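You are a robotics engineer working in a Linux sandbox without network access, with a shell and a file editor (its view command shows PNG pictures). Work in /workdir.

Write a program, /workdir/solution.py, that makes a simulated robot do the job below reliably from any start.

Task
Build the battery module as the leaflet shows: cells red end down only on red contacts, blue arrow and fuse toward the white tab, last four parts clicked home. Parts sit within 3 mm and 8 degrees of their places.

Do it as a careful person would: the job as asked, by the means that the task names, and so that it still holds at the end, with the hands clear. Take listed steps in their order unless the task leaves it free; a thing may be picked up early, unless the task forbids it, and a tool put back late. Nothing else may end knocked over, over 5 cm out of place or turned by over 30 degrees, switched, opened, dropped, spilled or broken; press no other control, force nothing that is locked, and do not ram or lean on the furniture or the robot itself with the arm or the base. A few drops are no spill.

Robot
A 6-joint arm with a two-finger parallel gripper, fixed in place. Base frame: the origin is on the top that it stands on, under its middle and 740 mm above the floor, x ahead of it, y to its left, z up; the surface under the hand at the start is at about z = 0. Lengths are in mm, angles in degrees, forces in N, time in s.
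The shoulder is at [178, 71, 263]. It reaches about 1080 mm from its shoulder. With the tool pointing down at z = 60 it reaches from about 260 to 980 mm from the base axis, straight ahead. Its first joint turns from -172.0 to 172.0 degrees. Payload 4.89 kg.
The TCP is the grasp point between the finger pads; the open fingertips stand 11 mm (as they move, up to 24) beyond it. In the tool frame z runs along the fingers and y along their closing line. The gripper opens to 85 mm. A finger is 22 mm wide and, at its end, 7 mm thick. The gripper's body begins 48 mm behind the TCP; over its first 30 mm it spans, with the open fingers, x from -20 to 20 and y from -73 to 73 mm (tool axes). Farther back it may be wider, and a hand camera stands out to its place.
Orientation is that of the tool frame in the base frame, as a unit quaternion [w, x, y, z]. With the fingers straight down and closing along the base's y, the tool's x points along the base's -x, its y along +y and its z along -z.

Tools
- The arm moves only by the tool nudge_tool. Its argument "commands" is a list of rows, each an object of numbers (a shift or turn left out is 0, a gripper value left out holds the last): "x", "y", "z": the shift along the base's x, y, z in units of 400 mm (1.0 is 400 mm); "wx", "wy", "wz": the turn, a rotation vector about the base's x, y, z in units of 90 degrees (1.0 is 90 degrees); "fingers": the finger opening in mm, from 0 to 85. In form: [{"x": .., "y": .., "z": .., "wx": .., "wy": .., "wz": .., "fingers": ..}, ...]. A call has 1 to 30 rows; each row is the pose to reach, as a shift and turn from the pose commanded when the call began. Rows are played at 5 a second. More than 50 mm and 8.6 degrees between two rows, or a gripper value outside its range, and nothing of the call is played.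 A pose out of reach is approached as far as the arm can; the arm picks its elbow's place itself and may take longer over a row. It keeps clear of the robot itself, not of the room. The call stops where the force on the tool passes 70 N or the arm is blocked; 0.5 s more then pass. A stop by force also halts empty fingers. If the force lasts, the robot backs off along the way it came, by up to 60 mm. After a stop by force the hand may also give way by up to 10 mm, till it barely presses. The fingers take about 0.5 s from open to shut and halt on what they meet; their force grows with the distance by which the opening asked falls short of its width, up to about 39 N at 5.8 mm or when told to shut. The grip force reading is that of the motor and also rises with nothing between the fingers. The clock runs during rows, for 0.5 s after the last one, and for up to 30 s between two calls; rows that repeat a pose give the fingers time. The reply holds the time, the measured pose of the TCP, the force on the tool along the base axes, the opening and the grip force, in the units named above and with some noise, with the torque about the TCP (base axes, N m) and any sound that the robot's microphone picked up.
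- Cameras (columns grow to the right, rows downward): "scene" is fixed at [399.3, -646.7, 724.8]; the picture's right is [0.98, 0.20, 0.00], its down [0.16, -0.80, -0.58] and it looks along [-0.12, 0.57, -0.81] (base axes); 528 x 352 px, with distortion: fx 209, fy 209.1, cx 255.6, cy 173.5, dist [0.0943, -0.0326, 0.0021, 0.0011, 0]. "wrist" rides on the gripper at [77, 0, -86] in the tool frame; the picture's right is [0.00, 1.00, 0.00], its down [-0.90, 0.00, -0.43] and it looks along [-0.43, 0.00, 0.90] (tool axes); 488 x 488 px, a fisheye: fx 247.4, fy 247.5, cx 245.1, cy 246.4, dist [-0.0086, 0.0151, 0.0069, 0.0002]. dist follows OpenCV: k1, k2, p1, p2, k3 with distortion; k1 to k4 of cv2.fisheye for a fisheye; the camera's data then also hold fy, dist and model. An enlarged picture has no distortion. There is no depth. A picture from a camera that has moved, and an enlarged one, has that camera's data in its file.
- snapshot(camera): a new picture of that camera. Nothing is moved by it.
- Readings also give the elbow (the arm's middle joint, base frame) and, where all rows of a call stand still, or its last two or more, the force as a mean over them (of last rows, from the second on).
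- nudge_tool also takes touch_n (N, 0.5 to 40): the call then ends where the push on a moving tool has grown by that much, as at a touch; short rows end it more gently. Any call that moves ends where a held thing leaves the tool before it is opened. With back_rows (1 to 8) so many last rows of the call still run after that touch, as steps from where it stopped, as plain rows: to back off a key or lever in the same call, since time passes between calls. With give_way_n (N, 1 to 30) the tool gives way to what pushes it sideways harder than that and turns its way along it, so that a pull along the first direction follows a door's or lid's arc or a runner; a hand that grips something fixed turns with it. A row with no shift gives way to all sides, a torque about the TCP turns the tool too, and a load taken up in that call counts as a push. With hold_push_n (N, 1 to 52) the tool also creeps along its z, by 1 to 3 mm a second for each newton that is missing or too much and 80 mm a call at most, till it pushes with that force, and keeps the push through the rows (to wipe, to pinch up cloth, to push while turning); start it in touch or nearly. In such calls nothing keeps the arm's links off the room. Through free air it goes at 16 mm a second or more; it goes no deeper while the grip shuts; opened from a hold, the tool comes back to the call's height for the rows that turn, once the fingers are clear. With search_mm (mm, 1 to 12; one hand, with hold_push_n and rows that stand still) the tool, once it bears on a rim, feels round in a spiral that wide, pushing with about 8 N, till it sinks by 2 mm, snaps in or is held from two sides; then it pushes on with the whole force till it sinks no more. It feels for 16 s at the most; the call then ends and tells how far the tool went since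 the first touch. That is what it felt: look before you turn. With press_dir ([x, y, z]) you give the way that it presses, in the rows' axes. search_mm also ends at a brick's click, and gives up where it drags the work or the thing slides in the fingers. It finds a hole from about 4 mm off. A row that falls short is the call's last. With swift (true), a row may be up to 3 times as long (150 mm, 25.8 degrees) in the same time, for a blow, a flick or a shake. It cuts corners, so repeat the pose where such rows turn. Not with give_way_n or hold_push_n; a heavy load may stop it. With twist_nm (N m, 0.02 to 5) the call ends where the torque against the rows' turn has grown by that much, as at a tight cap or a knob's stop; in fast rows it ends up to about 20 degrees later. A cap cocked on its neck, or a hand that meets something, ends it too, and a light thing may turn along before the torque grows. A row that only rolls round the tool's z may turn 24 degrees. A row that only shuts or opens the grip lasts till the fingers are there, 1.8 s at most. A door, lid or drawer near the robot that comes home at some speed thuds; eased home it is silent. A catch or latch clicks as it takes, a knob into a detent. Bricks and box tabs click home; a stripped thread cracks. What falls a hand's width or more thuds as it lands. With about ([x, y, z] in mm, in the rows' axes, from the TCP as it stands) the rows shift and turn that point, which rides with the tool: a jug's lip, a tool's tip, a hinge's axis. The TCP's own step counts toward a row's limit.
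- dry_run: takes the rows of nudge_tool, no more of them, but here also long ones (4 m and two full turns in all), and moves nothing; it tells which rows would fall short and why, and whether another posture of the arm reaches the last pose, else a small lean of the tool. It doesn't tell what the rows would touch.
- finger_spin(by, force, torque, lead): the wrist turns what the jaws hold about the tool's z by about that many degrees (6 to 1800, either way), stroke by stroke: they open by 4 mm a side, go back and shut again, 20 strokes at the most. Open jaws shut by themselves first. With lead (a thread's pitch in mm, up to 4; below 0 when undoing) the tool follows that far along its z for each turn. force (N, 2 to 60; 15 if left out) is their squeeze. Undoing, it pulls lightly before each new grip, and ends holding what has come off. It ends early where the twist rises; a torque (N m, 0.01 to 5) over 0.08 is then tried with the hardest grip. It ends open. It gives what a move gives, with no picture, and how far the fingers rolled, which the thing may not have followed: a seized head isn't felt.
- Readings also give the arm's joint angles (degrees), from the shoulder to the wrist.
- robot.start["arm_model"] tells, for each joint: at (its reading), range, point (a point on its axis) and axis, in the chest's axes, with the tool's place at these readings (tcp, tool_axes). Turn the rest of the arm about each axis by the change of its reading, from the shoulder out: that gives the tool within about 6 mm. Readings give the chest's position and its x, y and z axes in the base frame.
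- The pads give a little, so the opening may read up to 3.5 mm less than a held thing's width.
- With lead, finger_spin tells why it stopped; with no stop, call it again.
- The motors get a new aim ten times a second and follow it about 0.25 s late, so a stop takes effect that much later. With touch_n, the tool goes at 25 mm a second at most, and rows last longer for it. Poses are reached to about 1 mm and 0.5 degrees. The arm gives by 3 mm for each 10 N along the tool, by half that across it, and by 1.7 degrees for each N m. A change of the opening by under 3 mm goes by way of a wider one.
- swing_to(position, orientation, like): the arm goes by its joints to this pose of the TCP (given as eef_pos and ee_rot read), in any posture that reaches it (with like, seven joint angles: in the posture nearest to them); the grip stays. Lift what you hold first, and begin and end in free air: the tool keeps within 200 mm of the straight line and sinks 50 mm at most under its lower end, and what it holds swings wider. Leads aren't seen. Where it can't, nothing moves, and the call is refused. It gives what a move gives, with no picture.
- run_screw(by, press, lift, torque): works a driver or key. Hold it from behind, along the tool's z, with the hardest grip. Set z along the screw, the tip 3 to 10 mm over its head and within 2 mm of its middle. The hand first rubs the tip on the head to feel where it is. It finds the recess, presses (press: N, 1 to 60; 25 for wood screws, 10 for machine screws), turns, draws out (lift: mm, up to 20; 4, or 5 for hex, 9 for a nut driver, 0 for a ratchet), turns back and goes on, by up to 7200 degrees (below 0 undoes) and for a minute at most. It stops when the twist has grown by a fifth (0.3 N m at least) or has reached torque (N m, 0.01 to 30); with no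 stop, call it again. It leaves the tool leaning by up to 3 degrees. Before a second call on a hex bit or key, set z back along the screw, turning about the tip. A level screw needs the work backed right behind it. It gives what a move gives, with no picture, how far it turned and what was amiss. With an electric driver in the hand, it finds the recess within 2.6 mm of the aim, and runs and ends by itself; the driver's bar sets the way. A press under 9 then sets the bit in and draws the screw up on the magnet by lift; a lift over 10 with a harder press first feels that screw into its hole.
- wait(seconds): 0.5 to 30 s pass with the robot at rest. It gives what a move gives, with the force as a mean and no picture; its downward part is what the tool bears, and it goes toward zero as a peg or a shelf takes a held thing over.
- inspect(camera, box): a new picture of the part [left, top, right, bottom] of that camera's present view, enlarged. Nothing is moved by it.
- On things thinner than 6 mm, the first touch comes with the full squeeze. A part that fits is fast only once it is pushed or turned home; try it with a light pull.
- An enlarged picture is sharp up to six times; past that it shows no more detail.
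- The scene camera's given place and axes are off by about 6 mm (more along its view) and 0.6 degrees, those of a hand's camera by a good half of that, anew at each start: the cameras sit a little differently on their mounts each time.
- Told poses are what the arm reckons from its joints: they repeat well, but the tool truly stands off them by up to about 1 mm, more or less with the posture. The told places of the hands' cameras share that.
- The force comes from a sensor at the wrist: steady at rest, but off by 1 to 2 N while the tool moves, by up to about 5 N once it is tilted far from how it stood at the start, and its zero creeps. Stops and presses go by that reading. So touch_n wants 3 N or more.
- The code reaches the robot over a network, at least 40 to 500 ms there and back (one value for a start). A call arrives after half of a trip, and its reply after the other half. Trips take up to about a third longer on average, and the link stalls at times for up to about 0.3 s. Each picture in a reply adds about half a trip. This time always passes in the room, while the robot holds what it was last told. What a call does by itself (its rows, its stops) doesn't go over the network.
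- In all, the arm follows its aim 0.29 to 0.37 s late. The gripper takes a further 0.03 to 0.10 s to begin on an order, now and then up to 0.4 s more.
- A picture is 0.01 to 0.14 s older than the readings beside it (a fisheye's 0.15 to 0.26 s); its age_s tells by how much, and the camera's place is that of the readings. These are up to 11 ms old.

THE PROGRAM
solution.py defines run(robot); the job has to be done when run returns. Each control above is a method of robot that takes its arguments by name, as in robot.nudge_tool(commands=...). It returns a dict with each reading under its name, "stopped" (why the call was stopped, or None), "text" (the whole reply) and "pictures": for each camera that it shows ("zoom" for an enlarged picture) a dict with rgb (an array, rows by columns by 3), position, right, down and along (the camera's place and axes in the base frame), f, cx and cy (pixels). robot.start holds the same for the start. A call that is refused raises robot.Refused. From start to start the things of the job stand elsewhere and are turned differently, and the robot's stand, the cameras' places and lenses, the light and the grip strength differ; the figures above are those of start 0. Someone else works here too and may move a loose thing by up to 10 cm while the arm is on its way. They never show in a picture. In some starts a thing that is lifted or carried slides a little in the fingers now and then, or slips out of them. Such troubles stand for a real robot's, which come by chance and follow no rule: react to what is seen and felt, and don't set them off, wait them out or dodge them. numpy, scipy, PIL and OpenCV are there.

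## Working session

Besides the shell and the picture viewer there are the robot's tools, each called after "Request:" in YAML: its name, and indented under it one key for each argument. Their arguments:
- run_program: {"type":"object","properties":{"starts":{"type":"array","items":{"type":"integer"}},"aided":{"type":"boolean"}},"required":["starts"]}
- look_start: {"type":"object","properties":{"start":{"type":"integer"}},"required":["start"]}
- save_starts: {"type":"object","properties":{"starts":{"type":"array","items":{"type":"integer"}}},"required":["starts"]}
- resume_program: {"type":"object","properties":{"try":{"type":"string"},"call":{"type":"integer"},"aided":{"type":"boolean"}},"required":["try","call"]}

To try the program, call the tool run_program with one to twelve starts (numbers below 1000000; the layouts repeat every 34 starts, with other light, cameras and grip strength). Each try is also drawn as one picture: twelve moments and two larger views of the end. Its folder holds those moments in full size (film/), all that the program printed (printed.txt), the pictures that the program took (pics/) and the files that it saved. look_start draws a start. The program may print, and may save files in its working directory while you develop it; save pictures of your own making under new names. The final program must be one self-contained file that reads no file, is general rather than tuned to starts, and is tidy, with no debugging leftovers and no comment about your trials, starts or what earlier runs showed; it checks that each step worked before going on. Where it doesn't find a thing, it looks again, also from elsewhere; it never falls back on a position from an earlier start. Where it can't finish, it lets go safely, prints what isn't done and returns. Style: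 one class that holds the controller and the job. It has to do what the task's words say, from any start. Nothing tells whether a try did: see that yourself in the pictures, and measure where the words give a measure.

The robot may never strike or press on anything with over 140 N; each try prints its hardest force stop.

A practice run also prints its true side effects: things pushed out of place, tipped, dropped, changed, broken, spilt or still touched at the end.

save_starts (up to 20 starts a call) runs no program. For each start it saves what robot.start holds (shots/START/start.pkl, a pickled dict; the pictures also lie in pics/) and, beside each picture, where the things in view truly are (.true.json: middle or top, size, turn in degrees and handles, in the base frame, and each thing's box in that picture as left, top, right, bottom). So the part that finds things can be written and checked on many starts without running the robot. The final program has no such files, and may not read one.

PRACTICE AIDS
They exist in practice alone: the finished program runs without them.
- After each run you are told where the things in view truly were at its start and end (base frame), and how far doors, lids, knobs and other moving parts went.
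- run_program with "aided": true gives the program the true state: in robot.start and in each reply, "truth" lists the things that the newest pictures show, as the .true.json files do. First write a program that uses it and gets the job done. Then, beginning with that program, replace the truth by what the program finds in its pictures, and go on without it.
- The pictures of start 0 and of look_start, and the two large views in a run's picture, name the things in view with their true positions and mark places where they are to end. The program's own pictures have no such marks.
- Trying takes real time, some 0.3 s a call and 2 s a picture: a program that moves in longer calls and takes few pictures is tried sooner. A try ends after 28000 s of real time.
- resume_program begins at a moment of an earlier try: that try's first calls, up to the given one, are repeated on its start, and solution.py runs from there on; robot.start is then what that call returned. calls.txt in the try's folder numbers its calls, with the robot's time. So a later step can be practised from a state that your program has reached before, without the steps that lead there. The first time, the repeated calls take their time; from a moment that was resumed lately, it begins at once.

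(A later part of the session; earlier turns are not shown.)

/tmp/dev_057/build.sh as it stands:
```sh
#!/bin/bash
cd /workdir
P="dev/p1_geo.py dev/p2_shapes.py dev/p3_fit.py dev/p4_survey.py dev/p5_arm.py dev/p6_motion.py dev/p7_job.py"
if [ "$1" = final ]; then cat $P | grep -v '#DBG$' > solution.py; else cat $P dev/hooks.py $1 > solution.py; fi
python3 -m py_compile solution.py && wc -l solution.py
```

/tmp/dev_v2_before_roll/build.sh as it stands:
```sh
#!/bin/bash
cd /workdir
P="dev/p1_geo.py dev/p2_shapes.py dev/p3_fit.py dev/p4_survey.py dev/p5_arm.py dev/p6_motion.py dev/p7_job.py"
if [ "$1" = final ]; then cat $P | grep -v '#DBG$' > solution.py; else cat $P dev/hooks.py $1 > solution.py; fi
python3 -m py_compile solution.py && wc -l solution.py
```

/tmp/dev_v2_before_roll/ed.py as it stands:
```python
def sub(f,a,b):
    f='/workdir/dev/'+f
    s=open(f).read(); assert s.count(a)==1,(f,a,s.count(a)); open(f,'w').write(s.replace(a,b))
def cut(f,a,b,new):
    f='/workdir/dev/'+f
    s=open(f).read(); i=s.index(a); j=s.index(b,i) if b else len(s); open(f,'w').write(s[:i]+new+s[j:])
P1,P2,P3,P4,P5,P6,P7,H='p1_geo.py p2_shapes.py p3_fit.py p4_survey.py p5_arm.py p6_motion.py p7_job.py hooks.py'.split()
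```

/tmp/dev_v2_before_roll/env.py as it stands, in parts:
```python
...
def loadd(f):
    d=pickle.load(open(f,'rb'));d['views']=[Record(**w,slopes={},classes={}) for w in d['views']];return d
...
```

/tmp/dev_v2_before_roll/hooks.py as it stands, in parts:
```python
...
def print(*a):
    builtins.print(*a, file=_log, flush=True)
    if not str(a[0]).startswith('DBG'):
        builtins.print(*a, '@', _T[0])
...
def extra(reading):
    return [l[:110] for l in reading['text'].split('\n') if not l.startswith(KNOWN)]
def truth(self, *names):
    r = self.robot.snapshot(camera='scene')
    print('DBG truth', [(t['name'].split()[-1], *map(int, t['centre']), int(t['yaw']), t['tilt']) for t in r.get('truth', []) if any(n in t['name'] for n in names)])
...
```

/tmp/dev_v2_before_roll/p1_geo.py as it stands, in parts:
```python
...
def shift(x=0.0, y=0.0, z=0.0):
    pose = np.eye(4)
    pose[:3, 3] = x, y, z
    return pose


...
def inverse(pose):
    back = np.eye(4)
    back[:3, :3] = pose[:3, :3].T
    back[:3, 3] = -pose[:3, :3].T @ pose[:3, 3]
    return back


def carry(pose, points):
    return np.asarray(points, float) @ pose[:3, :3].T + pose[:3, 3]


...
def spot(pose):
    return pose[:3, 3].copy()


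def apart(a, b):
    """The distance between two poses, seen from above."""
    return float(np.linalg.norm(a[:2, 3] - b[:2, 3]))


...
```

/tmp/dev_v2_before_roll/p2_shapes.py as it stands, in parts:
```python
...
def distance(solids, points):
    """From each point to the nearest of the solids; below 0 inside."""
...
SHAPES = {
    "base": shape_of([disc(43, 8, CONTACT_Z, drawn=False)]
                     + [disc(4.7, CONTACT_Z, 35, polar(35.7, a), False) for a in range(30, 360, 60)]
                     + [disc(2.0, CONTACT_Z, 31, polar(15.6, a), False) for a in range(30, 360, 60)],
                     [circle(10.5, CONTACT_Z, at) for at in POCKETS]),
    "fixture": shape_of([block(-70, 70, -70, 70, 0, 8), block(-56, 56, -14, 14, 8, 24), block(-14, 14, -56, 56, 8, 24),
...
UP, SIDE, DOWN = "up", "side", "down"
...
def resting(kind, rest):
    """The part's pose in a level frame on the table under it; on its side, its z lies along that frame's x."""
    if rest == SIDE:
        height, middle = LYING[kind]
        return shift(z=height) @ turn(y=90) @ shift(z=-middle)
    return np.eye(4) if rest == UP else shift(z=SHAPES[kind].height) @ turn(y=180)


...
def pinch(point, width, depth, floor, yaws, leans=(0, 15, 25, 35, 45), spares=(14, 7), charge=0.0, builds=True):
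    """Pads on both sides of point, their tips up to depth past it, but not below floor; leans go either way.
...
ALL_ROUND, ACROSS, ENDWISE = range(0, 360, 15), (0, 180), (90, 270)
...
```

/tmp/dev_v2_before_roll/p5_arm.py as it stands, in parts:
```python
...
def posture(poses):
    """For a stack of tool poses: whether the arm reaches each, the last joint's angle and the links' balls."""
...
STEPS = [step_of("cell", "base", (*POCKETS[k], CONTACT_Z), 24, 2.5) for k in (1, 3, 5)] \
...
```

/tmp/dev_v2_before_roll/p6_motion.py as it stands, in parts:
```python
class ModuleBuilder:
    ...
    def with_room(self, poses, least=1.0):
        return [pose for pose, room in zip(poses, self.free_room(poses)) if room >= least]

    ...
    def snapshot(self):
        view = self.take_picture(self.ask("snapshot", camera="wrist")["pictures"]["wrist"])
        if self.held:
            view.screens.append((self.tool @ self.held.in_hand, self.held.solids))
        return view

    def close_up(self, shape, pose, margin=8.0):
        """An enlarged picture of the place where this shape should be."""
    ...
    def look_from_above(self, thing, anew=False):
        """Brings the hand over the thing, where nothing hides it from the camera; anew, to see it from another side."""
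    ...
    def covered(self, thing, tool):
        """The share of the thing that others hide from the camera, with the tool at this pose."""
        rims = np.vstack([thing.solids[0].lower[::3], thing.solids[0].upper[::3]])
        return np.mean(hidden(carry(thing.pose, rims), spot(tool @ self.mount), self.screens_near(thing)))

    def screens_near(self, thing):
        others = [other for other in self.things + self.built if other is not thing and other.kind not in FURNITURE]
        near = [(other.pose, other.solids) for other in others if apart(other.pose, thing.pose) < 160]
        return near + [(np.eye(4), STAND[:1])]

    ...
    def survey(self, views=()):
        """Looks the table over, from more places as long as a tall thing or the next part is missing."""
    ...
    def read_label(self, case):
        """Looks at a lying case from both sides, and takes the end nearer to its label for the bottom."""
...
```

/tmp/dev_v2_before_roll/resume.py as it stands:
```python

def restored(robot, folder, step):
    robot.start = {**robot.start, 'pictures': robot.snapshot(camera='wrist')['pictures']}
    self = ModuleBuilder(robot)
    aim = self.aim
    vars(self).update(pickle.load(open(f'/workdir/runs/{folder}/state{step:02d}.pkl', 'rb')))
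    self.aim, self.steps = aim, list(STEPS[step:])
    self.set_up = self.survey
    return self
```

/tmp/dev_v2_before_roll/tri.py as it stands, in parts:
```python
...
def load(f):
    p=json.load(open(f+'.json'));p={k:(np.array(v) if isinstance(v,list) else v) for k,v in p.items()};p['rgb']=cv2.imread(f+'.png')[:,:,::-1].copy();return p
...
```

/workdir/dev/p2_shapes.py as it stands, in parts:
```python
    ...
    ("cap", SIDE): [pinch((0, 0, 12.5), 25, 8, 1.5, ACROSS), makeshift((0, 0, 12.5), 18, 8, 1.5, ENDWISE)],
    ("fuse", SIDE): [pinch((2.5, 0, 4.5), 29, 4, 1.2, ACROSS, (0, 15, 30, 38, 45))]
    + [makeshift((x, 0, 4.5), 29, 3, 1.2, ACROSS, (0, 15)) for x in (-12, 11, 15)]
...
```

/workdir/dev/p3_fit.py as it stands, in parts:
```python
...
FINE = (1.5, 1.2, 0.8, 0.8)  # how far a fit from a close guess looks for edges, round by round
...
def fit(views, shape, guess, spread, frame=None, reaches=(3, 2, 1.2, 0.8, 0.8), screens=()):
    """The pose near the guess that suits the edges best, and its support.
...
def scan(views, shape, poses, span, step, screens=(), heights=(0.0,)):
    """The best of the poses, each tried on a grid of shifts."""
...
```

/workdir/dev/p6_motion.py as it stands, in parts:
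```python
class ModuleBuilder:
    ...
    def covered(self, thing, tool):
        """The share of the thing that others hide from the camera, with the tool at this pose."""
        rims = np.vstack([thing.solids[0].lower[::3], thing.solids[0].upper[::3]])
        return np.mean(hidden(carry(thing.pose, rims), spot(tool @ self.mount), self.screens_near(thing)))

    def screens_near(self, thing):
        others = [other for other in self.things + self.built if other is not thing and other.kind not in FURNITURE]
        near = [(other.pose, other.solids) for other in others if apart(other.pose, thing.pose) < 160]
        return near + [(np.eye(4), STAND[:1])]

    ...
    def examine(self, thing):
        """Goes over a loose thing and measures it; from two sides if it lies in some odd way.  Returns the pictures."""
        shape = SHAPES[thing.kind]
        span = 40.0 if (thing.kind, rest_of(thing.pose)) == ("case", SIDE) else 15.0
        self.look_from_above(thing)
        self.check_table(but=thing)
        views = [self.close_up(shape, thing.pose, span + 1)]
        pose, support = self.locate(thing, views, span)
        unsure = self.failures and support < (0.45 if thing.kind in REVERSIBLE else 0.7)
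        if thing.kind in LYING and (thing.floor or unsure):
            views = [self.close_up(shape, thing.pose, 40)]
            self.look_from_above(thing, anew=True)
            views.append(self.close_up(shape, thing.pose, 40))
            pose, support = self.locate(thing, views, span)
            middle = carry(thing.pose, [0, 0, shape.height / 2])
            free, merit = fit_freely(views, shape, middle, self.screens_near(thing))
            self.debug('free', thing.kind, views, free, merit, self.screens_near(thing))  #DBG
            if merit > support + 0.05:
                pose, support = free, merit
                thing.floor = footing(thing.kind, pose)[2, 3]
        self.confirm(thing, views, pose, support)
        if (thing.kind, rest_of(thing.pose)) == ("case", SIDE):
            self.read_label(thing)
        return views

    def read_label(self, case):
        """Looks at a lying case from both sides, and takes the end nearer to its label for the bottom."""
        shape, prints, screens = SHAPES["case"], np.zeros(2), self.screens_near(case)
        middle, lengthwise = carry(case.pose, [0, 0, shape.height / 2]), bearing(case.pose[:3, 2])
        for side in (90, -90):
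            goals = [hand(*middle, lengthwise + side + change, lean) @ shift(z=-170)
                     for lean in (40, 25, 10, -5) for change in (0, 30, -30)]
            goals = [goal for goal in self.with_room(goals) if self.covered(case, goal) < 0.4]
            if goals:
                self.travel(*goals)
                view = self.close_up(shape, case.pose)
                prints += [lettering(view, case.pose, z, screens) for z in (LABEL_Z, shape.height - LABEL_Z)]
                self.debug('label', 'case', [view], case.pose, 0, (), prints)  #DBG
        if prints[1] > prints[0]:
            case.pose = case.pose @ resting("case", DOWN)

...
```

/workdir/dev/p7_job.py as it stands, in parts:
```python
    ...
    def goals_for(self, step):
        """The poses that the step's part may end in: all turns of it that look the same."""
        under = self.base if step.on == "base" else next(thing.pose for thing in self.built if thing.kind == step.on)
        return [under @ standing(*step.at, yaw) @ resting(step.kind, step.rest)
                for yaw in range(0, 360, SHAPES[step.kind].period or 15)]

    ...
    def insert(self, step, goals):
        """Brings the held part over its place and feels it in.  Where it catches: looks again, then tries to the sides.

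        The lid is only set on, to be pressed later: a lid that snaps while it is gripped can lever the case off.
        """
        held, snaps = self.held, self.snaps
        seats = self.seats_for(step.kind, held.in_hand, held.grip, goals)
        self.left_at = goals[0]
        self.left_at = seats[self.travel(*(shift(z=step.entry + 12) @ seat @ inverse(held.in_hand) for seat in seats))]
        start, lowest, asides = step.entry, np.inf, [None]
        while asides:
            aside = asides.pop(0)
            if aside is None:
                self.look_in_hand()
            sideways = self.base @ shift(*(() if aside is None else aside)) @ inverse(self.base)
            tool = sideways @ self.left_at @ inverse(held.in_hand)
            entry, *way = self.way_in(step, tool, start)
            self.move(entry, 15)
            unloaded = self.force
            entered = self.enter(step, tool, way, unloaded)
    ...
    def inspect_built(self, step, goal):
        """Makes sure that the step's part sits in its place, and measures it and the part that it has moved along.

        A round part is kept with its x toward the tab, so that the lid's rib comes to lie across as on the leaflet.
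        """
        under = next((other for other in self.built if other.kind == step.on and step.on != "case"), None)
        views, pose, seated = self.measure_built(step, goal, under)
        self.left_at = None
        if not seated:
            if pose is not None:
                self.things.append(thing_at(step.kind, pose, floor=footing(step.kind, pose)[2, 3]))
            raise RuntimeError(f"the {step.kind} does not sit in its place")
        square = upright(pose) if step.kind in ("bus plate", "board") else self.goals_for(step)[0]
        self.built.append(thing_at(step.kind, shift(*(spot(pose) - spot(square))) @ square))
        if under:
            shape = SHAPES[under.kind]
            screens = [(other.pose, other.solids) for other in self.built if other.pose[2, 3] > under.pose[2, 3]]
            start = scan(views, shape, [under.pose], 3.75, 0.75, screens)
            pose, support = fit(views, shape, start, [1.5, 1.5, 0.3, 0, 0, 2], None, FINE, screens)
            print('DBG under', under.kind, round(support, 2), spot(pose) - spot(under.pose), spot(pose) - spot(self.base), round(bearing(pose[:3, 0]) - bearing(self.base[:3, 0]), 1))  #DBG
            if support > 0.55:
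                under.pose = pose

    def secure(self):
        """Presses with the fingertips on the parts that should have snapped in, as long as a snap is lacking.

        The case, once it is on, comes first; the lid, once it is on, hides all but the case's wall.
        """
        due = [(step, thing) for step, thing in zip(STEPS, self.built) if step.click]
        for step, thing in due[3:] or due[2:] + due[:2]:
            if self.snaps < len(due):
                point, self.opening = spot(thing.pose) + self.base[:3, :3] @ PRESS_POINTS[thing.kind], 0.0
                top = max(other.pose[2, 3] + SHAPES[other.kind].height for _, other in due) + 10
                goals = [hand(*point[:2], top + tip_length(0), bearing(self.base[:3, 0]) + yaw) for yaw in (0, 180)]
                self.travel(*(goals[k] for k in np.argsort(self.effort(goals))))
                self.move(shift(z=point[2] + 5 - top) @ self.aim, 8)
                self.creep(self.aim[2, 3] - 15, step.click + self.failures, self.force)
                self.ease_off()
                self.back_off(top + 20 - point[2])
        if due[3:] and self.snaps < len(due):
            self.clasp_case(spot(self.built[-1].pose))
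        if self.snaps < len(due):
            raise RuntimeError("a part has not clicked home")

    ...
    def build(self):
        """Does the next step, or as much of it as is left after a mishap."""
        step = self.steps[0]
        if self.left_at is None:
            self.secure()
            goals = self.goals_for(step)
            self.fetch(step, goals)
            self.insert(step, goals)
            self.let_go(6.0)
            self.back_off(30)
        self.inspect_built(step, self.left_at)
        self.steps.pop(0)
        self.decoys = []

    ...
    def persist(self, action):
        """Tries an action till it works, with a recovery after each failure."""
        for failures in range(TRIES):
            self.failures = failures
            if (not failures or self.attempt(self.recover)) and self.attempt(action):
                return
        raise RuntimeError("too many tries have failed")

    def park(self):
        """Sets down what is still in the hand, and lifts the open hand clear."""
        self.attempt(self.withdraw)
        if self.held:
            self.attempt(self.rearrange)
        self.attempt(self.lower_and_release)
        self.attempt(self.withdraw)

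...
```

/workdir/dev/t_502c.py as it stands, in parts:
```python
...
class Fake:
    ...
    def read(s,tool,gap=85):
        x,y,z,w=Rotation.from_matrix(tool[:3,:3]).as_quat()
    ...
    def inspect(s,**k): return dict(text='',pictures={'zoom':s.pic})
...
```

```bash
cd /workdir && L=runs/059_start322/log.txt; n=$(grep -n "STEP 11" $L | head -1 | cut -d: -f1); sed -n "$((n-34)),$((n))p" $L | cut -c1-200; awk '$2>795 && $2<890' runs/059_start322/calls.txt | tr '\n' ';'; echo; grep -l "heard: pop" runs/*/log.txt | while read f; do echo "== $f"; grep -B3 "heard: pop" $f | head -4 | cut -c1-120; done | head -90; python3 - <<'E'
import cv2,numpy as np
ims=[cv2.resize(cv2.imread(f'/workdir/runs/059_start{s}/d{n:03d}.jpg'),(380,380)) for s,n in ((322,69),(322,70),(322,71),(322,72),(322,73),(331,75),(331,76),(331,79),(331,80),(331,82))]
cv2.imwrite('/workdir/dev/m.png',np.vstack([np.hstack(ims[:5]),np.hstack(ims[5:])]))
E
```

```text
DBG 61 t674 locate board 0.83 [ 766.7 -404.    10. ] tilt 0.0 [0.83] | true-est [0.3 1.  0. ] tilt 0 yaw -119.0
DBG squeeze gap 13.3 F [-0.1  0.  -0.1] off [-0.7 -0.3  0.4]
DBG 62 t693 in hand board 0.74 [ 601.5 -293.   153.5] tilt 0.2 [ 0.5  0.7 -0.1] [0.1 0.  0. ] | true-est [-0.5  1.   0.5] tilt 0 yaw 0.0
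DBG felt [-0.   0.8  0. ] [0.1 0.6 0.8] True
DBG 63 t706 built board 0.85 [ 600.8 -290.   120.5] tilt 0.2 [-0.1  1.1 -0.1] [ 0.1 -0.2  0.6] | true-est [0.2 1.  0.5] tilt 0 yaw 0.0
DBG under bus plate 0.8 [-0.1  1.2  0. ] [ 0.6  0.7 72.6] -0.3
DBG STEP 10 cap t 706.3
DBG 64 t710 locate cap 0.91 [ 859.5 -380.8    8.9] tilt 0.0 [0.91] | true-est [-0.5 -0.2  0.1] tilt 0 yaw 51.0
DBG grip cap lean 0 room 3.0 suits True open 39
DBG 65 t714 locate cap 0.90 [ 859.5 -380.9    8.9] tilt 0.0 [0.9] | true-est [-0.5 -0.1  0.1] tilt 0 yaw 51.0
DBG squeeze gap 24.8 F [0.2 0.5 0.1] off [-0.   0.9  0.3]
Trouble: injected: the cap is not to be made out.
DBG stock [] missing {}
DBG STEP 10 cap t 759.6
DBG 66 t766 locate cap 0.88 [ 629.9 -471.6    8.9] tilt 0.0 [0.88] | true-est [0.1 1.6 0.1] tilt 0 yaw 111.0
DBG grip cap lean 0 room 3.0 suits True open 39
DBG 67 t770 locate cap 0.83 [ 629.8 -471.1    8.1] tilt 0.8 [0.74] | true-est [0.2 1.1 0.9] tilt 0 yaw 111.0
DBG squeeze gap 24.8 F [0.2 0.6 0.4] off [ 0.8  0.1 -0.4]
DBG 68 t783 in hand cap 0.86 [ 600.8 -291.2  152.9] tilt 0.4 [ 0.9  0.6 -0.9] [ 0.2 -0.1  0. ] | true-est [0.2 1.2 0.1] tilt 1 yaw 167.0
DBG felt [-0.6 -0.4  4.9] [0.6 0.3 0.2] False
DBG creep 9.7 [ 0.7  0.2 -0.1]
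DBG creep 9.6 [0.6 0.6 0. ]
DBG creep 8.7 [ 0.3  0.3 -0.1]
DBG creep 8.1 [0.  0.2 1.1]
DBG creep 8.0 [ 0.1 -0.1  2.3]
DBG creep 7.8 [-0.5  0.1  4.3]
DBG creep 7.8 [0.  0.1 4. ]
DBG creep 7.7 [-0.2  0.3  6.6]
DBG creep 7.6 [0.5 0.1 8.1]
DBG heard: snap 1 nudge_tool
DBG creep 6.6 [0.7 0.5 9.1]
DBG centre [ 0.2 -0. ] [0.4 0.6 0.7]
DBG 69 t804 built cap 0.94 [ 600.5 -290.6  123. ] tilt 0.8 [-0.3 -0.5  1. ] [ 0.7 -0.2  0.1] | true-est [0.5 1.6 0. ] tilt 0 yaw 167.0
DBG under board 0.86 [-0.3 -0.   0. ] [  0.3   0.7 110.5] 0.6
DBG STEP 11 fuse t 804.4
495 795.7 s nudge_tool;496 796.9 s nudge_tool;497 798.0 s nudge_tool;498 799.2 s nudge_tool;499 800.9 s nudge_tool;500 802.6 s nudge_tool;501 802.7 s dry_run;502 804.4 s nudge_tool;503 804.5 s inspect;504 805.3 s dry_run;505 807.7 s nudge_tool;506 807.9 s snapshot;507 808.3 s inspect;508 809.2 s dry_run;509 814.9 s nudge_tool;510 815.0 s inspect;511 817.0 s nudge_tool;512 820.5 s nudge_tool;513 822.1 s nudge_tool;514 824.0 s nudge_tool;515 824.3 s dry_run;516 829.2 s nudge_tool;517 829.4 s inspect;518 831.3 s nudge_tool;519 832.3 s nudge_tool;520 833.3 s nudge_tool;521 834.4 s nudge_tool;522 835.5 s nudge_tool;523 836.5 s nudge_tool;524 837.5 s nudge_tool;525 838.6 s nudge_tool;526 839.6 s nudge_tool;527 840.7 s nudge_tool;528 841.7 s nudge_tool;529 842.8 s nudge_tool;530 843.8 s nudge_tool;531 844.9 s nudge_tool;532 845.9 s nudge_tool;533 847.0 s nudge_tool;534 848.0 s nudge_tool;535 849.1 s nudge_tool;536 850.1 s nudge_tool;537 851.2 s nudge_tool;538 852.2 s nudge_tool;539 853.2 s nudge_tool;540 854.3 s nudge_tool;541 855.4 s nudge_tool;542 856.4 s nudge_tool;543 857.5 s nudge_tool;544 858.5 s nudge_tool;545 859.6 s nudge_tool;546 860.8 s nudge_tool;547 863.3 s nudge_tool;548 865.1 s nudge_tool;549 865.3 s dry_run;550 868.3 s nudge_tool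;551 868.5 s inspect;552 869.1 s dry_run;553 873.8 s nudge_tool;554 874.0 s inspect;555 876.5 s nudge_tool;556 876.6 s dry_run;557 879.5 s nudge_tool;558 879.6 s snapshot;559 879.9 s dry_run;560 882.3 s nudge_tool;561 882.5 s snapshot;562 882.7 s dry_run;563 886.6 s nudge_tool;564 886.8 s snapshot;565 889.6 s dry_run;
== runs/015_start0/log.txt
DBG c 0.0 [-0.2 -0.1  1.7] [-0.4 -0.7  9.8] [-0.04, 0.0, -0.09] []
DBG c -2.0 [-0.1 -0.3 -0.8] [ 0.2 -0.2  8.3] [-0.07, 0.04, 0.0] ['heard: snap']
DBG c -4.0 [-0.1 -0.5 -1.9] [-0.5  0.2 10.4] [-0.04, 0.02, -0.06] []
DBG c -6.0 [ 0.1 -0.5 -3.1] [-0.4  1.3 13.8] [-0.05, 0.03, -0.05] ['heard: pop']
== runs/017_start105/log.txt
DBG felt [ 0.3 -0.3  7.7] [-1.3  0.4  8.4] False
DBG creep 13.7 [-1.2  0.4  5.6]
DBG creep 13.3 [-1.2 -0.1  8.3]
DBG heard: pop 0 nudge_tool
== runs/017_start118/log.txt
DBG felt [ 0.8  3.8 57.9] [-0.3  0.  -0.9] True
DBG felt [-0.3  0.7  6. ] [-0.2  0.9 -1. ] True
DBG felt [  1.5   2.8 101. ] [-1.1 -0.4  1.7] True
DBG heard: pop 1 nudge_tool
== runs/017_start159/log.txt
DBG creep 12.6 [ 0.1 -0.1  4.5]
DBG creep 12.3 [0.  0.  5.8]
DBG creep 12.0 [-0.3  0.4  8.5]
DBG heard: pop 0 nudge_tool
== runs/017_start165/log.txt
DBG creep 7.3 [0.7 0.9 6.4]
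DBG creep 7.0 [-0.2  1.   7.2]
DBG creep 7.0 [0.  0.8 7.2]
DBG heard: pop, snap 1 nudge_tool
== runs/022_start145/log.txt
DBG side [4.9 0.  1.2] [-2.9  0.1  1.8] 6.0 4
DBG side [ 5.3 -0.1  1.5] [-2.9  0.4  1.9] 6.0 4
DBG side [ 5.6 -0.2  1.6] [-2.8  0.7  1.3] 6.0 4
DBG heard: pop 3 nudge_tool
== runs/025_start116/log.txt
DBG creep 6.3 [-0.9  2.4 10.5]
DBG creep 6.0 [-0.9  2.6 13.3]
DBG creep 5.9 [-0.8  2.5 13.3]
DBG heard: pop 1 nudge_tool
== runs/026_start116/log.txt
DBG 3 t796 label case 0.00 [ 589.3 -454.7   40.8] tilt 90.1 [114.8 451.5] | true-est [0.7 1.7 2.2] tilt 90 yaw -125.0
DBG grip case lean -28 room 1.19 suits False open 21
DBG 4 t805 locate case 0.55 [ 589.4 -454.7   41.8] tilt 89.8 [0.41] | true-est [0.6 1.7 1.2] tilt 90 yaw -125.0
DBG heard: pop, thud 1 nudge_tool
== runs/028_start172/log.txt
DBG creep 6.8 [-1.5  0.2 11.9]
DBG heard: snap 4 nudge_tool
DBG creep 6.3 [-2.4  1.3 12.4]
DBG heard: pop 3 nudge_tool
== runs/033_start227/log.txt
DBG creep 3.4 [-0.8  0.9  7.2]
DBG creep 3.3 [1.  1.3 9. ]
DBG creep 3.2 [0.4 0.3 9.4]
DBG heard: pop 0 nudge_tool
== runs/034_start242/log.txt
DBG creep 7.7 [ 0.6 -0.3  6.9]
DBG creep 7.4 [-0.9  0.2  7.7]
DBG creep 7.0 [-0.6  0.7 10.8]
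DBG heard: pop 0 nudge_tool
== runs/054_start425/log.txt
DBG wiggle 2 [-0.6  1.3 19.2]
DBG wiggle 3 [-2.7 -1.4 20. ]
DBG wiggle 4 [ 0.9 -0.5 20.2]
DBG heard: pop 3 nudge_tool
== runs/055_start300/log.txt
DBG creep 6.4 [-1.2  0.  17.4]
DBG creep 6.4 [-0.5 -0.3 17.3]
DBG creep 6.4 [-0.4  0.3 19. ]
DBG heard: pop 3 nudge_tool
== runs/055_start301/log.txt
DBG wiggle 5 [-2.1  1.4 19.6]
DBG wiggle 6 [ 0.3 -1.8 18.8]
DBG wiggle 7 [ 1.6  2.8 19.4]
DBG heard: pop 3 nudge_tool
== runs/055_start308/log.txt
DBG creep 13.5 [0.  0.8 5.2]
DBG creep 12.9 [-0.3  0.5  6.4]
DBG creep 12.0 [-0.2  0.   7.9]
DBG heard: pop 0 nudge_tool
== runs/055_start309/log.txt
DBG creep 11.3 [-0.4  0.1  4.7]
DBG creep 10.8 [-0.2  0.5  5.3]
DBG creep 10.2 [-0.3  0.6  5.8]
DBG heard: pop 0 nudge_tool
== runs/059_start322/log.txt
DBG 70 t808 locate fuse 0.91 [ 835.  -255.5    7.3] tilt 87.6 [0.77] | true-est [-0.   0.5 -0.3] tilt 90 yaw -156.0
DBG grip fuse lean 30 room 0.76 suits True open 36
DBG 71 t815 locate fuse 0.87 [ 835.  -255.2    6.2] tilt 91.1 [0.58] | true-est [-0.   0.2  0.8] tilt 90 yaw -156.0
DBG heard: pop 0 nudge_tool
== runs/059_start331/log.txt
DBG creep 5.8 [0.1 0.8 6.8]
DBG creep 5.5 [-0.1  0.7  6.9]
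DBG creep 5.3 [-0.8  2.   9.7]
DBG heard: pop 1 nudge_tool
```

View /workdir/dev/m.png

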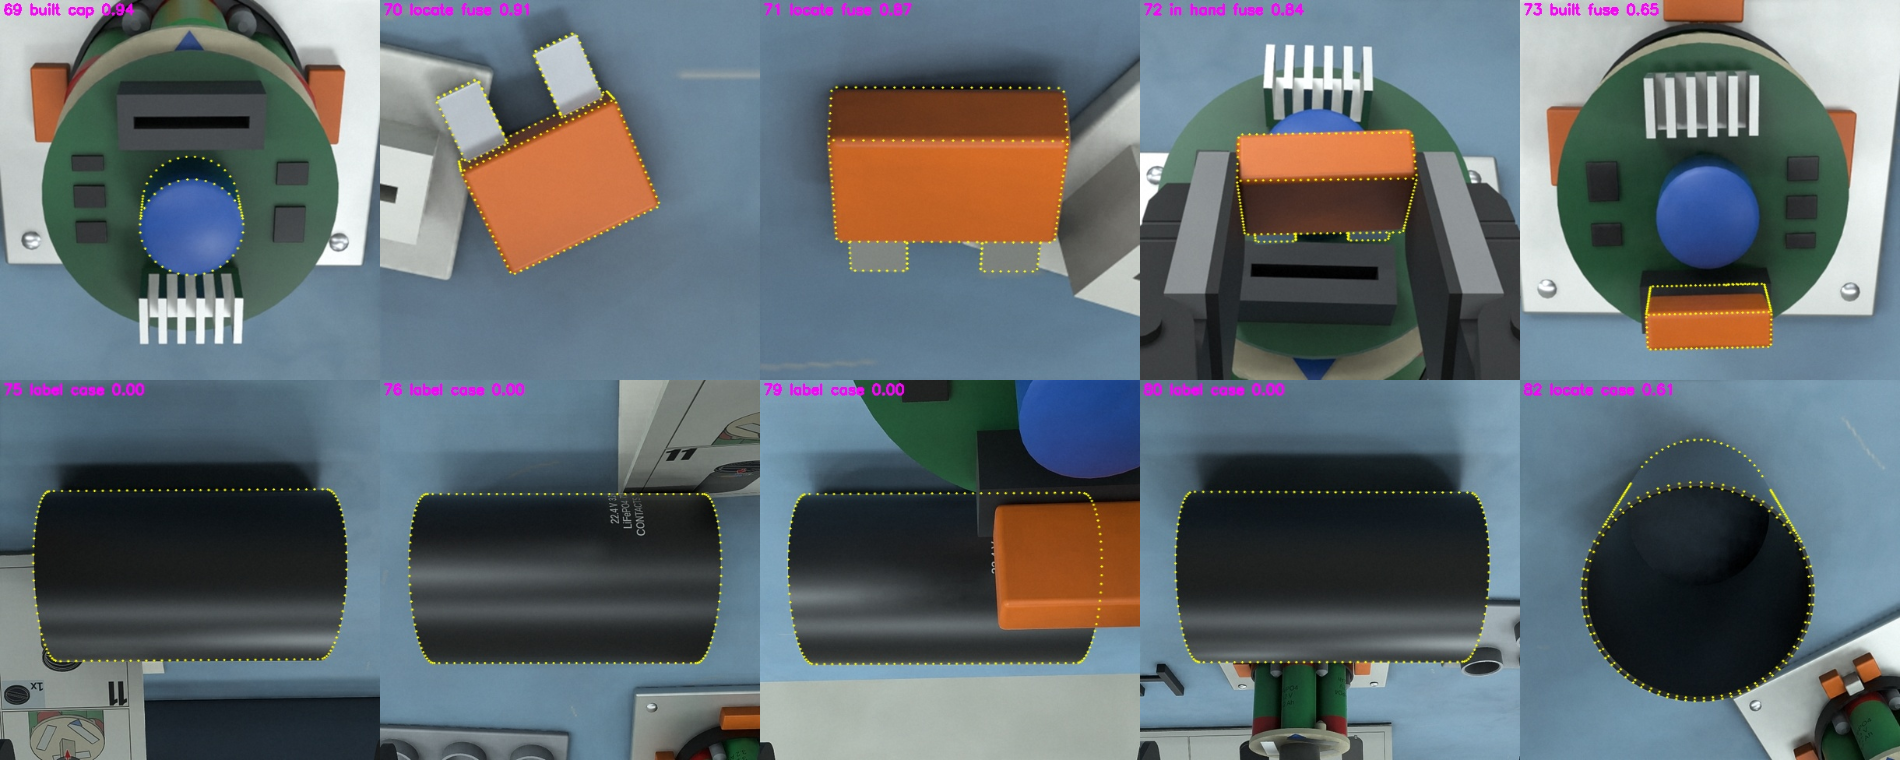

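```bash
cd /workdir && cat > dev/t_322.py <<'E'
exec(open('/workdir/dev/env.py').read())
d=loadd('/workdir/runs/059_start322/d071.pkl'); st=pickle.load(open('/workdir/runs/059_start322/state11.pkl','rb'))
tool=d['tool']; print(spot(tool),tool[:3,2])
for dz in (0,8,25,45):
    T=tool@shift(z=dz)
    ok,roll,links,radii=posture(T[None])
    g=np.min([distance(t.solids,carry(inverse(t.pose),links[0])) for t in st['built']],axis=0)-radii
    print(dz,roll,g.round(0))
print(links[0].round(0))
print([(t.kind,spot(t.pose).round(0)) for t in st['built'][7:]])
import pickle
s=pickle.load(open(sorted(glob.glob('/workdir/shots/*/start.pkl'))[0],'rb'))
print(json.dumps(s['arm_model'],default=lambda x:np.round(x,2).tolist())[:1500])
E
python3 dev/t_322.py; ls runs/059_start322/film | head -20; grep -h "grip fuse" runs/0[345]*/log.txt | awk '{print $5,$7,$9}' | sort -k2 -n | head -30 | tr '\n' ';'
```

```text
[ 811.4 -226.1   70.2] [ 0.31 -0.37 -0.87]
0 [42.82] [178. 161. 142.  95.  57. 419. 367. 302. 237. 174. 114.]
8 [42.68] [173. 155. 136.  88.  49. 411. 360. 294. 230. 167. 106.]
25 [42.38] [163. 145. 125.  74.  33. 395. 344. 278. 214. 150.  90.]
45 [42.05] [154. 134. 114.  59.  15. 377. 325. 259. 195. 131.  71.]
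[[ 750. -152.  242.]
 [ 709. -135.  220.]
 [ 668. -117.  198.]
 [ 642. -177.  198.]
 [ 616. -236.  198.]
 [ 384. -140.  499.]
 [ 424. -157.  448.]
 [ 463. -174.  397.]
 [ 502. -191.  345.]
 [ 541. -208.  294.]
 [ 580. -225.  243.]]
[('bus plate', array([ 601., -290.,   73.])), ('sleeve', array([ 601., -292.,   85.])), ('board', array([ 601., -290.,  111.])), ('cap', array([ 601., -290.,  114.]))]
{"at": [-58.97, -8.98, 0.0, 118.35, 109.36, 90.0, -58.95], "range": [[-170.0, 170.0], [-95.0, 112.0], [0.0, 0.0], [2.0, 164.0], [-66.0, 273.0], [-170.0, 170.0], [-175.0, 175.0]], "point": [[60.0, 0.0, 0.0], [178.2, 71.1, 0.0], [178.2, 71.1, 0.0], [31.8, 60.4, 419.8], [222.5, -256.4, 289.8], [331.3, -191.0, 289.8], [382.8, -276.6, 189.8]], "axis": [[0.0, 0.0, 1.0], [0.8569, 0.5156, 0.0], [0.0, 0.0, 0.0], [0.8569, 0.5156, 0.0], [-0.8569, -0.5156, 0.0], [-0.5156, 0.8569, 0.0003], [-0.0002, 0.0002, -1.0]], "slides": [false, false, false, false, false, false, false], "tcp": [382.8, -276.6, 47.7], "tool_axes": [[-1.0, 0.0003, 0.0002], [0.0003, 1.0, 0.0002], [-0.0002, 0.0002, -1.0]]}
00_0s.png
01_57s.png
02_91s.png
03_149s.png
04_243s.png
05_384s.png
06_522s.png
07_690s.png
08_851s.png
09_1057s.png
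10_1236s.png
11_1536s.png
30 0.57 True;-30 0.68 True;-30 0.7 True;-30 0.7 True;-30 0.74 True;30 0.76 True;30 0.81 True;30 0.83 True;-25 0.89 False;-30 0.95 True;15 0.99 False;-15 1.03 False;-15 1.04 False;15 1.04 False;-45 1.05 True;45 1.05 True;45 1.05 True;45 1.05 True;15 1.08 False;15 1.1 False;30 1.1 True;-45 1.19 False;15 1.2 False;15 1.21 False;-25 1.22 False;30 1.22 True;-45 1.23 False;25 1.23 False;15 1.24 False;-15 1.27 False;
```

```bash
cd /workdir && python3 - <<'E'
exec(open('/workdir/dev/ed.py').read())
# react to a pop before inserting; measure the stack anew
sub(P7,'''        start, lowest, asides = step.entry, np.inf, [None]
        while asides:
''','''        if self.snaps < len(self.due_clicks()):
            raise RuntimeError("a part has popped out")
        start, lowest, asides = step.entry, np.inf, [None]
        while asides:
''')
sub(P7,'''        under = next((other for other in self.built if other.kind == step.on and step.on != "case"), None)
''','''        under = self.loose_under(step)
''')
s=open('/workdir/dev/p7_job.py').read()
i=s.index('        if under:\n            shape = SHAPES[under.kind]'); j=s.index('    def secure(self):')
print(s[i:j])
cut(P7,'        if under:\n            shape = SHAPES[under.kind]','    def secure(self):','''        if under:
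            self.measure_anew(under, views)

    def loose_under(self, step):
        """The part of the loose stack that the step's part goes onto; None if it goes onto a fixed one."""
        return next((thing for thing in self.built if thing.kind == step.on and step.on != "case"), None)

    def measure_anew(self, thing, views):
        """Follows a part of the loose stack, which shifts a little whenever the stack is touched."""
        shape = SHAPES[thing.kind]
        screens = [(other.pose, other.solids) for other in self.built if other.pose[2, 3] > thing.pose[2, 3]]
        start = scan(views, shape, [thing.pose], 3.75, 0.75, screens)
        pose, support = fit(views, shape, start, [1.5, 1.5, 0.3, 0, 0, 2], None, FINE, screens)
        self.debug('anew', thing.kind, views, pose, support, screens, spot(pose) - spot(thing.pose))  #DBG
        if support > 0.55:
            thing.pose = pose

    def due_clicks(self):
        """The steps done so far whose parts snap in, each with its part."""
        return [(step, thing) for step, thing in zip(STEPS, self.built) if step.click]

''')
sub(P7,'''        due = [(step, thing) for step, thing in zip(STEPS, self.built) if step.click]
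''','''        due = self.due_clicks()
''')
sub(P7,'''            self.secure()
            goals = self.goals_for(step)
''','''            under, disturbed = self.loose_under(step), self.failures or self.snaps < len(self.due_clicks())
            self.secure()
            if under and disturbed:
                self.look_from_above(under)
                self.measure_anew(under, [self.close_up(SHAPES[under.kind], under.pose)])
            goals = self.goals_for(step)
''')
sub(P2,'''    ("fuse", SIDE): [pinch((2.5''','''    ("fuse", UP): [pinch((0, 0, 25), 29, 5, 18, ACROSS, [0])],
    ("fuse", SIDE): [pinch((2.5''')
# label
sub(P6,'''spot(tool @ self.mount), self.screens_near(thing)))''','''spot(tool @ self.mount), self.screens_near(thing, 320)))''')
sub(P6,'''    def screens_near(self, thing):''','''    def screens_near(self, thing, reach=160):''')
sub(P6,'''apart(other.pose, thing.pose) < 160]''','''apart(other.pose, thing.pose) < reach]''')
sub(P6,'''np.zeros(2), self.screens_near(case)''','''np.zeros(2), self.screens_near(case, 320)''')
sub(P6,'''            goals = [goal for goal in self.with_room(goals) if self.covered(case, goal) < 0.4]
''','''            goals = sorted((goal for goal in self.with_room(goals) if self.covered(case, goal) < 0.4),
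                           key=lambda goal: self.covered(case, goal))
''')
sub(P6,'''    def read_label(self, case):
        """Looks at a lying case from both sides, and takes the end nearer to its label for the bottom."""
''','''    def read_label(self, case, way):
        """Looks at a lying case from both sides, and takes the end nearer to its label for the bottom.

        A case that the hand has laid down keeps the way in which its top pointed, unless the label plainly belies that.
        """
        if case.pose[:3, 2] @ way < 0:
            case.pose = case.pose @ resting("case", DOWN)
''')
sub(P6,'''        if prints[1] > prints[0]:''','''        if prints[1] > prints[0] + (0 if case.pattern else 40):''')
sub(P6,'''            self.read_label(thing)''','''            self.read_label(thing, way)''')
sub(P6,'''        shape = SHAPES[thing.kind]
        span = 40.0''','''        shape, way = SHAPES[thing.kind], thing.pose[:3, 2]
        span = 40.0''')
E
cat > dev/x_322.py <<'E'


def run(robot):
    self = restored(robot, '059_start322', 11)
    self.survey()
    _ask2 = self.ask
    def ask(control, **arguments):
        before = self.snaps
        r = _ask2(control, **arguments)
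        if self.snaps < before:
            print('pop at', r['time'], r['eef_pos'], r['wrist_force'], r['stopped'], extra(r))
            robot.snapshot(camera='scene')
            robot.inspect(camera='scene', box=[250, 100, 400, 250])
        return r
    self.ask = ask
    self.steps = self.steps[:1]
    self.persist(self.build)
    self.persist(self.secure)
    print('snaps', self.snaps)
    truth(self, 'fuse', 'cap', 'board')
    self.park()
E
cat dev/resume.py > /tmp/x.py; sed -i '/^    self.survey()$/d' dev/x_322.py; cat dev/x_322.py >> /tmp/x.py; dev/build.sh /tmp/x.py; python3 - <<'E'
import cv2,numpy as np,re
L=open('/workdir/runs/059_start324/log.txt').read()
ns=[int(m) for m in re.findall(r'DBG (\d+) t\d+ (?:locate|in hand) cap',L)][:6]
print([l for l in L.split('\n') if ' cap ' in l and l.startswith('DBG') and 'tilt' in l][:6])
ims=[cv2.resize(cv2.imread(f'/workdir/runs/059_start324/d{n:03d}.jpg'),(310,310)) for n in ns]
cv2.imwrite('/workdir/dev/m.png',np.hstack(ims))
E
```

```text
        if under:
            shape = SHAPES[under.kind]
            screens = [(other.pose, other.solids) for other in self.built if other.pose[2, 3] > under.pose[2, 3]]
            start = scan(views, shape, [under.pose], 3.75, 0.75, screens)
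            pose, support = fit(views, shape, start, [1.5, 1.5, 0.3, 0, 0, 2], None, FINE, screens)
            print('DBG under', under.kind, round(support, 2), spot(pose) - spot(under.pose), spot(pose) - spot(self.base), round(bearing(pose[:3, 0]) - bearing(self.base[:3, 0]), 1))  #DBG
            if support > 0.55:
                under.pose = pose


2018 solution.py
['DBG 60 t722 locate cap 0.92 [  76.5 -455.7    8.9] tilt 0.0 [0.92] | true-est [-1.5 -0.3  0.1] tilt 0 yaw 148.0', 'DBG 61 t726 locate cap 0.77 [  76.6 -455.8    8.9] tilt 0.0 [0.77] | true-est [-1.6 -0.2  0.1] tilt 0 yaw 148.0', 'DBG 62 t766 locate cap 0.91 [ 242.1 -448.5    8.9] tilt 0.0 [0.91] | true-est [-1.1 -0.5  0.1] tilt 180 yaw 62.0', 'DBG 63 t771 locate cap 0.88 [ 242.2 -448.3    8.9] tilt 0.0 [0.88] | true-est [-1.2 -0.7  0.1] tilt 180 yaw 62.0', 'DBG 64 t784 in hand cap 0.89 [ 451.7 -309.4  152.6] tilt 0.7 [-0.1  1.   0.1] [-0.1 -0.7 -0. ] | true-est [-0.7 -0.6  0.4] tilt 179 yaw 75.0', 'DBG 65 t790 in hand cap 0.84 [ 452.1 -308.3  146.8] tilt 0.3 [ 0.4  1.3 -0.9] [-0.2 -0.1 -0. ] | true-est [-1.1 -1.7 -0.8] tilt 179 yaw 75.0']
```

View /workdir/dev/m.png

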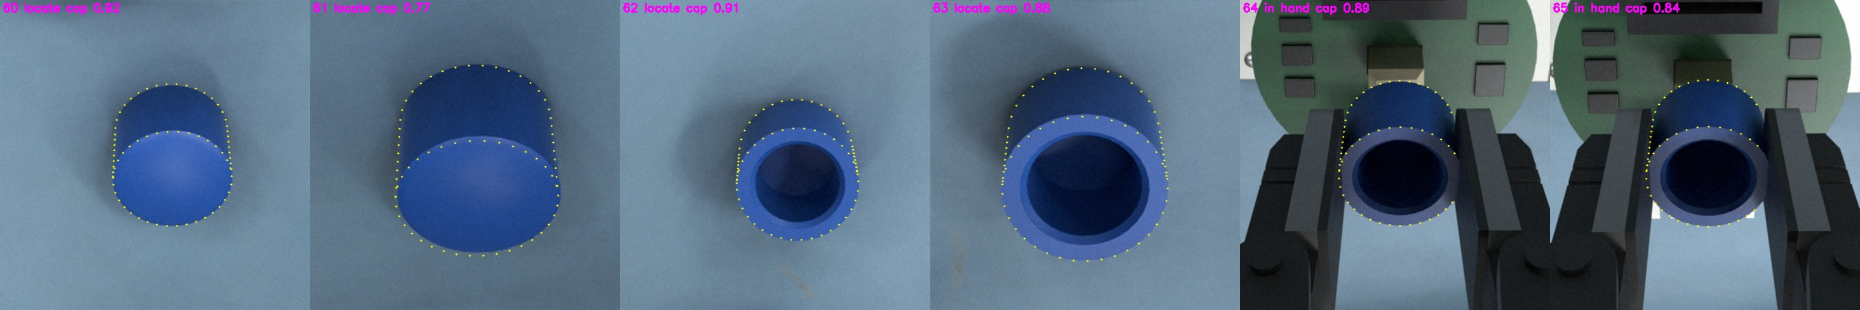

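```bash
cd /workdir; ls; ls dev; cat dev/build.sh; cat /tmp/x.py; wc -l dev/p*.py
```

```text
__pycache__
dev
pics
runs
shots
solution.py
start0
E0.npy
build.sh
cal.pkl
data.py
ed.py
env.py
hooks.py
lib0.py
m.png
m2.png
mont.py
p1_geo.py
p2_shapes.py
p3_fit.py
p4_survey.py
p5_arm.py
p6_motion.py
p7_job.py
resume.py
sheet.py
sheet0.png
sheet1.png
sheet2.png
sim.py
t_322.py
t_420.py
t_424.py
t_502.py
t_502b.py
t_502c.py
t_collect.py
t_corner.py
t_det.py
t_dims.py
t_drops.py
t_felt.py
t_fuse.py
t_hand.py
t_hand2.py
t_inside.py
t_lid.py
t_paint.py
t_sleeve.py
t_slides.py
t_tol.py
t_tol2.py
tri.py
x1.py
x_322.py
x_425.py
x_faults.py
x_midflip.py
x_stress.py
x_wiggle.py
#!/bin/bash
cd /workdir
P="dev/p1_geo.py dev/p2_shapes.py dev/p3_fit.py dev/p4_survey.py dev/p5_arm.py dev/p6_motion.py dev/p7_job.py"
if [ "$1" = final ]; then cat $P | grep -v '#DBG$' > solution.py; else cat $P dev/hooks.py $1 > solution.py; fi
python3 -m py_compile solution.py && wc -l solution.py

def restored(robot, folder, step):
    robot.start = {**robot.start, 'pictures': robot.snapshot(camera='wrist')['pictures']}
    self = ModuleBuilder(robot)
    aim = self.aim
    vars(self).update(pickle.load(open(f'/workdir/runs/{folder}/state{step:02d}.pkl', 'rb')))
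    self.aim, self.steps = aim, list(STEPS[step:])
    self.set_up = self.survey
    return self


def run(robot):
    self = restored(robot, '059_start322', 11)
    _ask2 = self.ask
    def ask(control, **arguments):
        before = self.snaps
        r = _ask2(control, **arguments)
        if self.snaps < before:
            print('pop at', r['time'], r['eef_pos'], r['wrist_force'], r['stopped'], extra(r))
            robot.snapshot(camera='scene')
            robot.inspect(camera='scene', box=[250, 100, 400, 250])
        return r
    self.ask = ask
    self.steps = self.steps[:1]
    self.persist(self.build)
    self.persist(self.secure)
    print('snaps', self.snaps)
    truth(self, 'fuse', 'cap', 'board')
    self.park()
    90 dev/p1_geo.py
   158 dev/p2_shapes.py
   308 dev/p3_fit.py
   227 dev/p4_survey.py
   191 dev/p5_arm.py
   475 dev/p6_motion.py
   463 dev/p7_job.py
  1912 total
```

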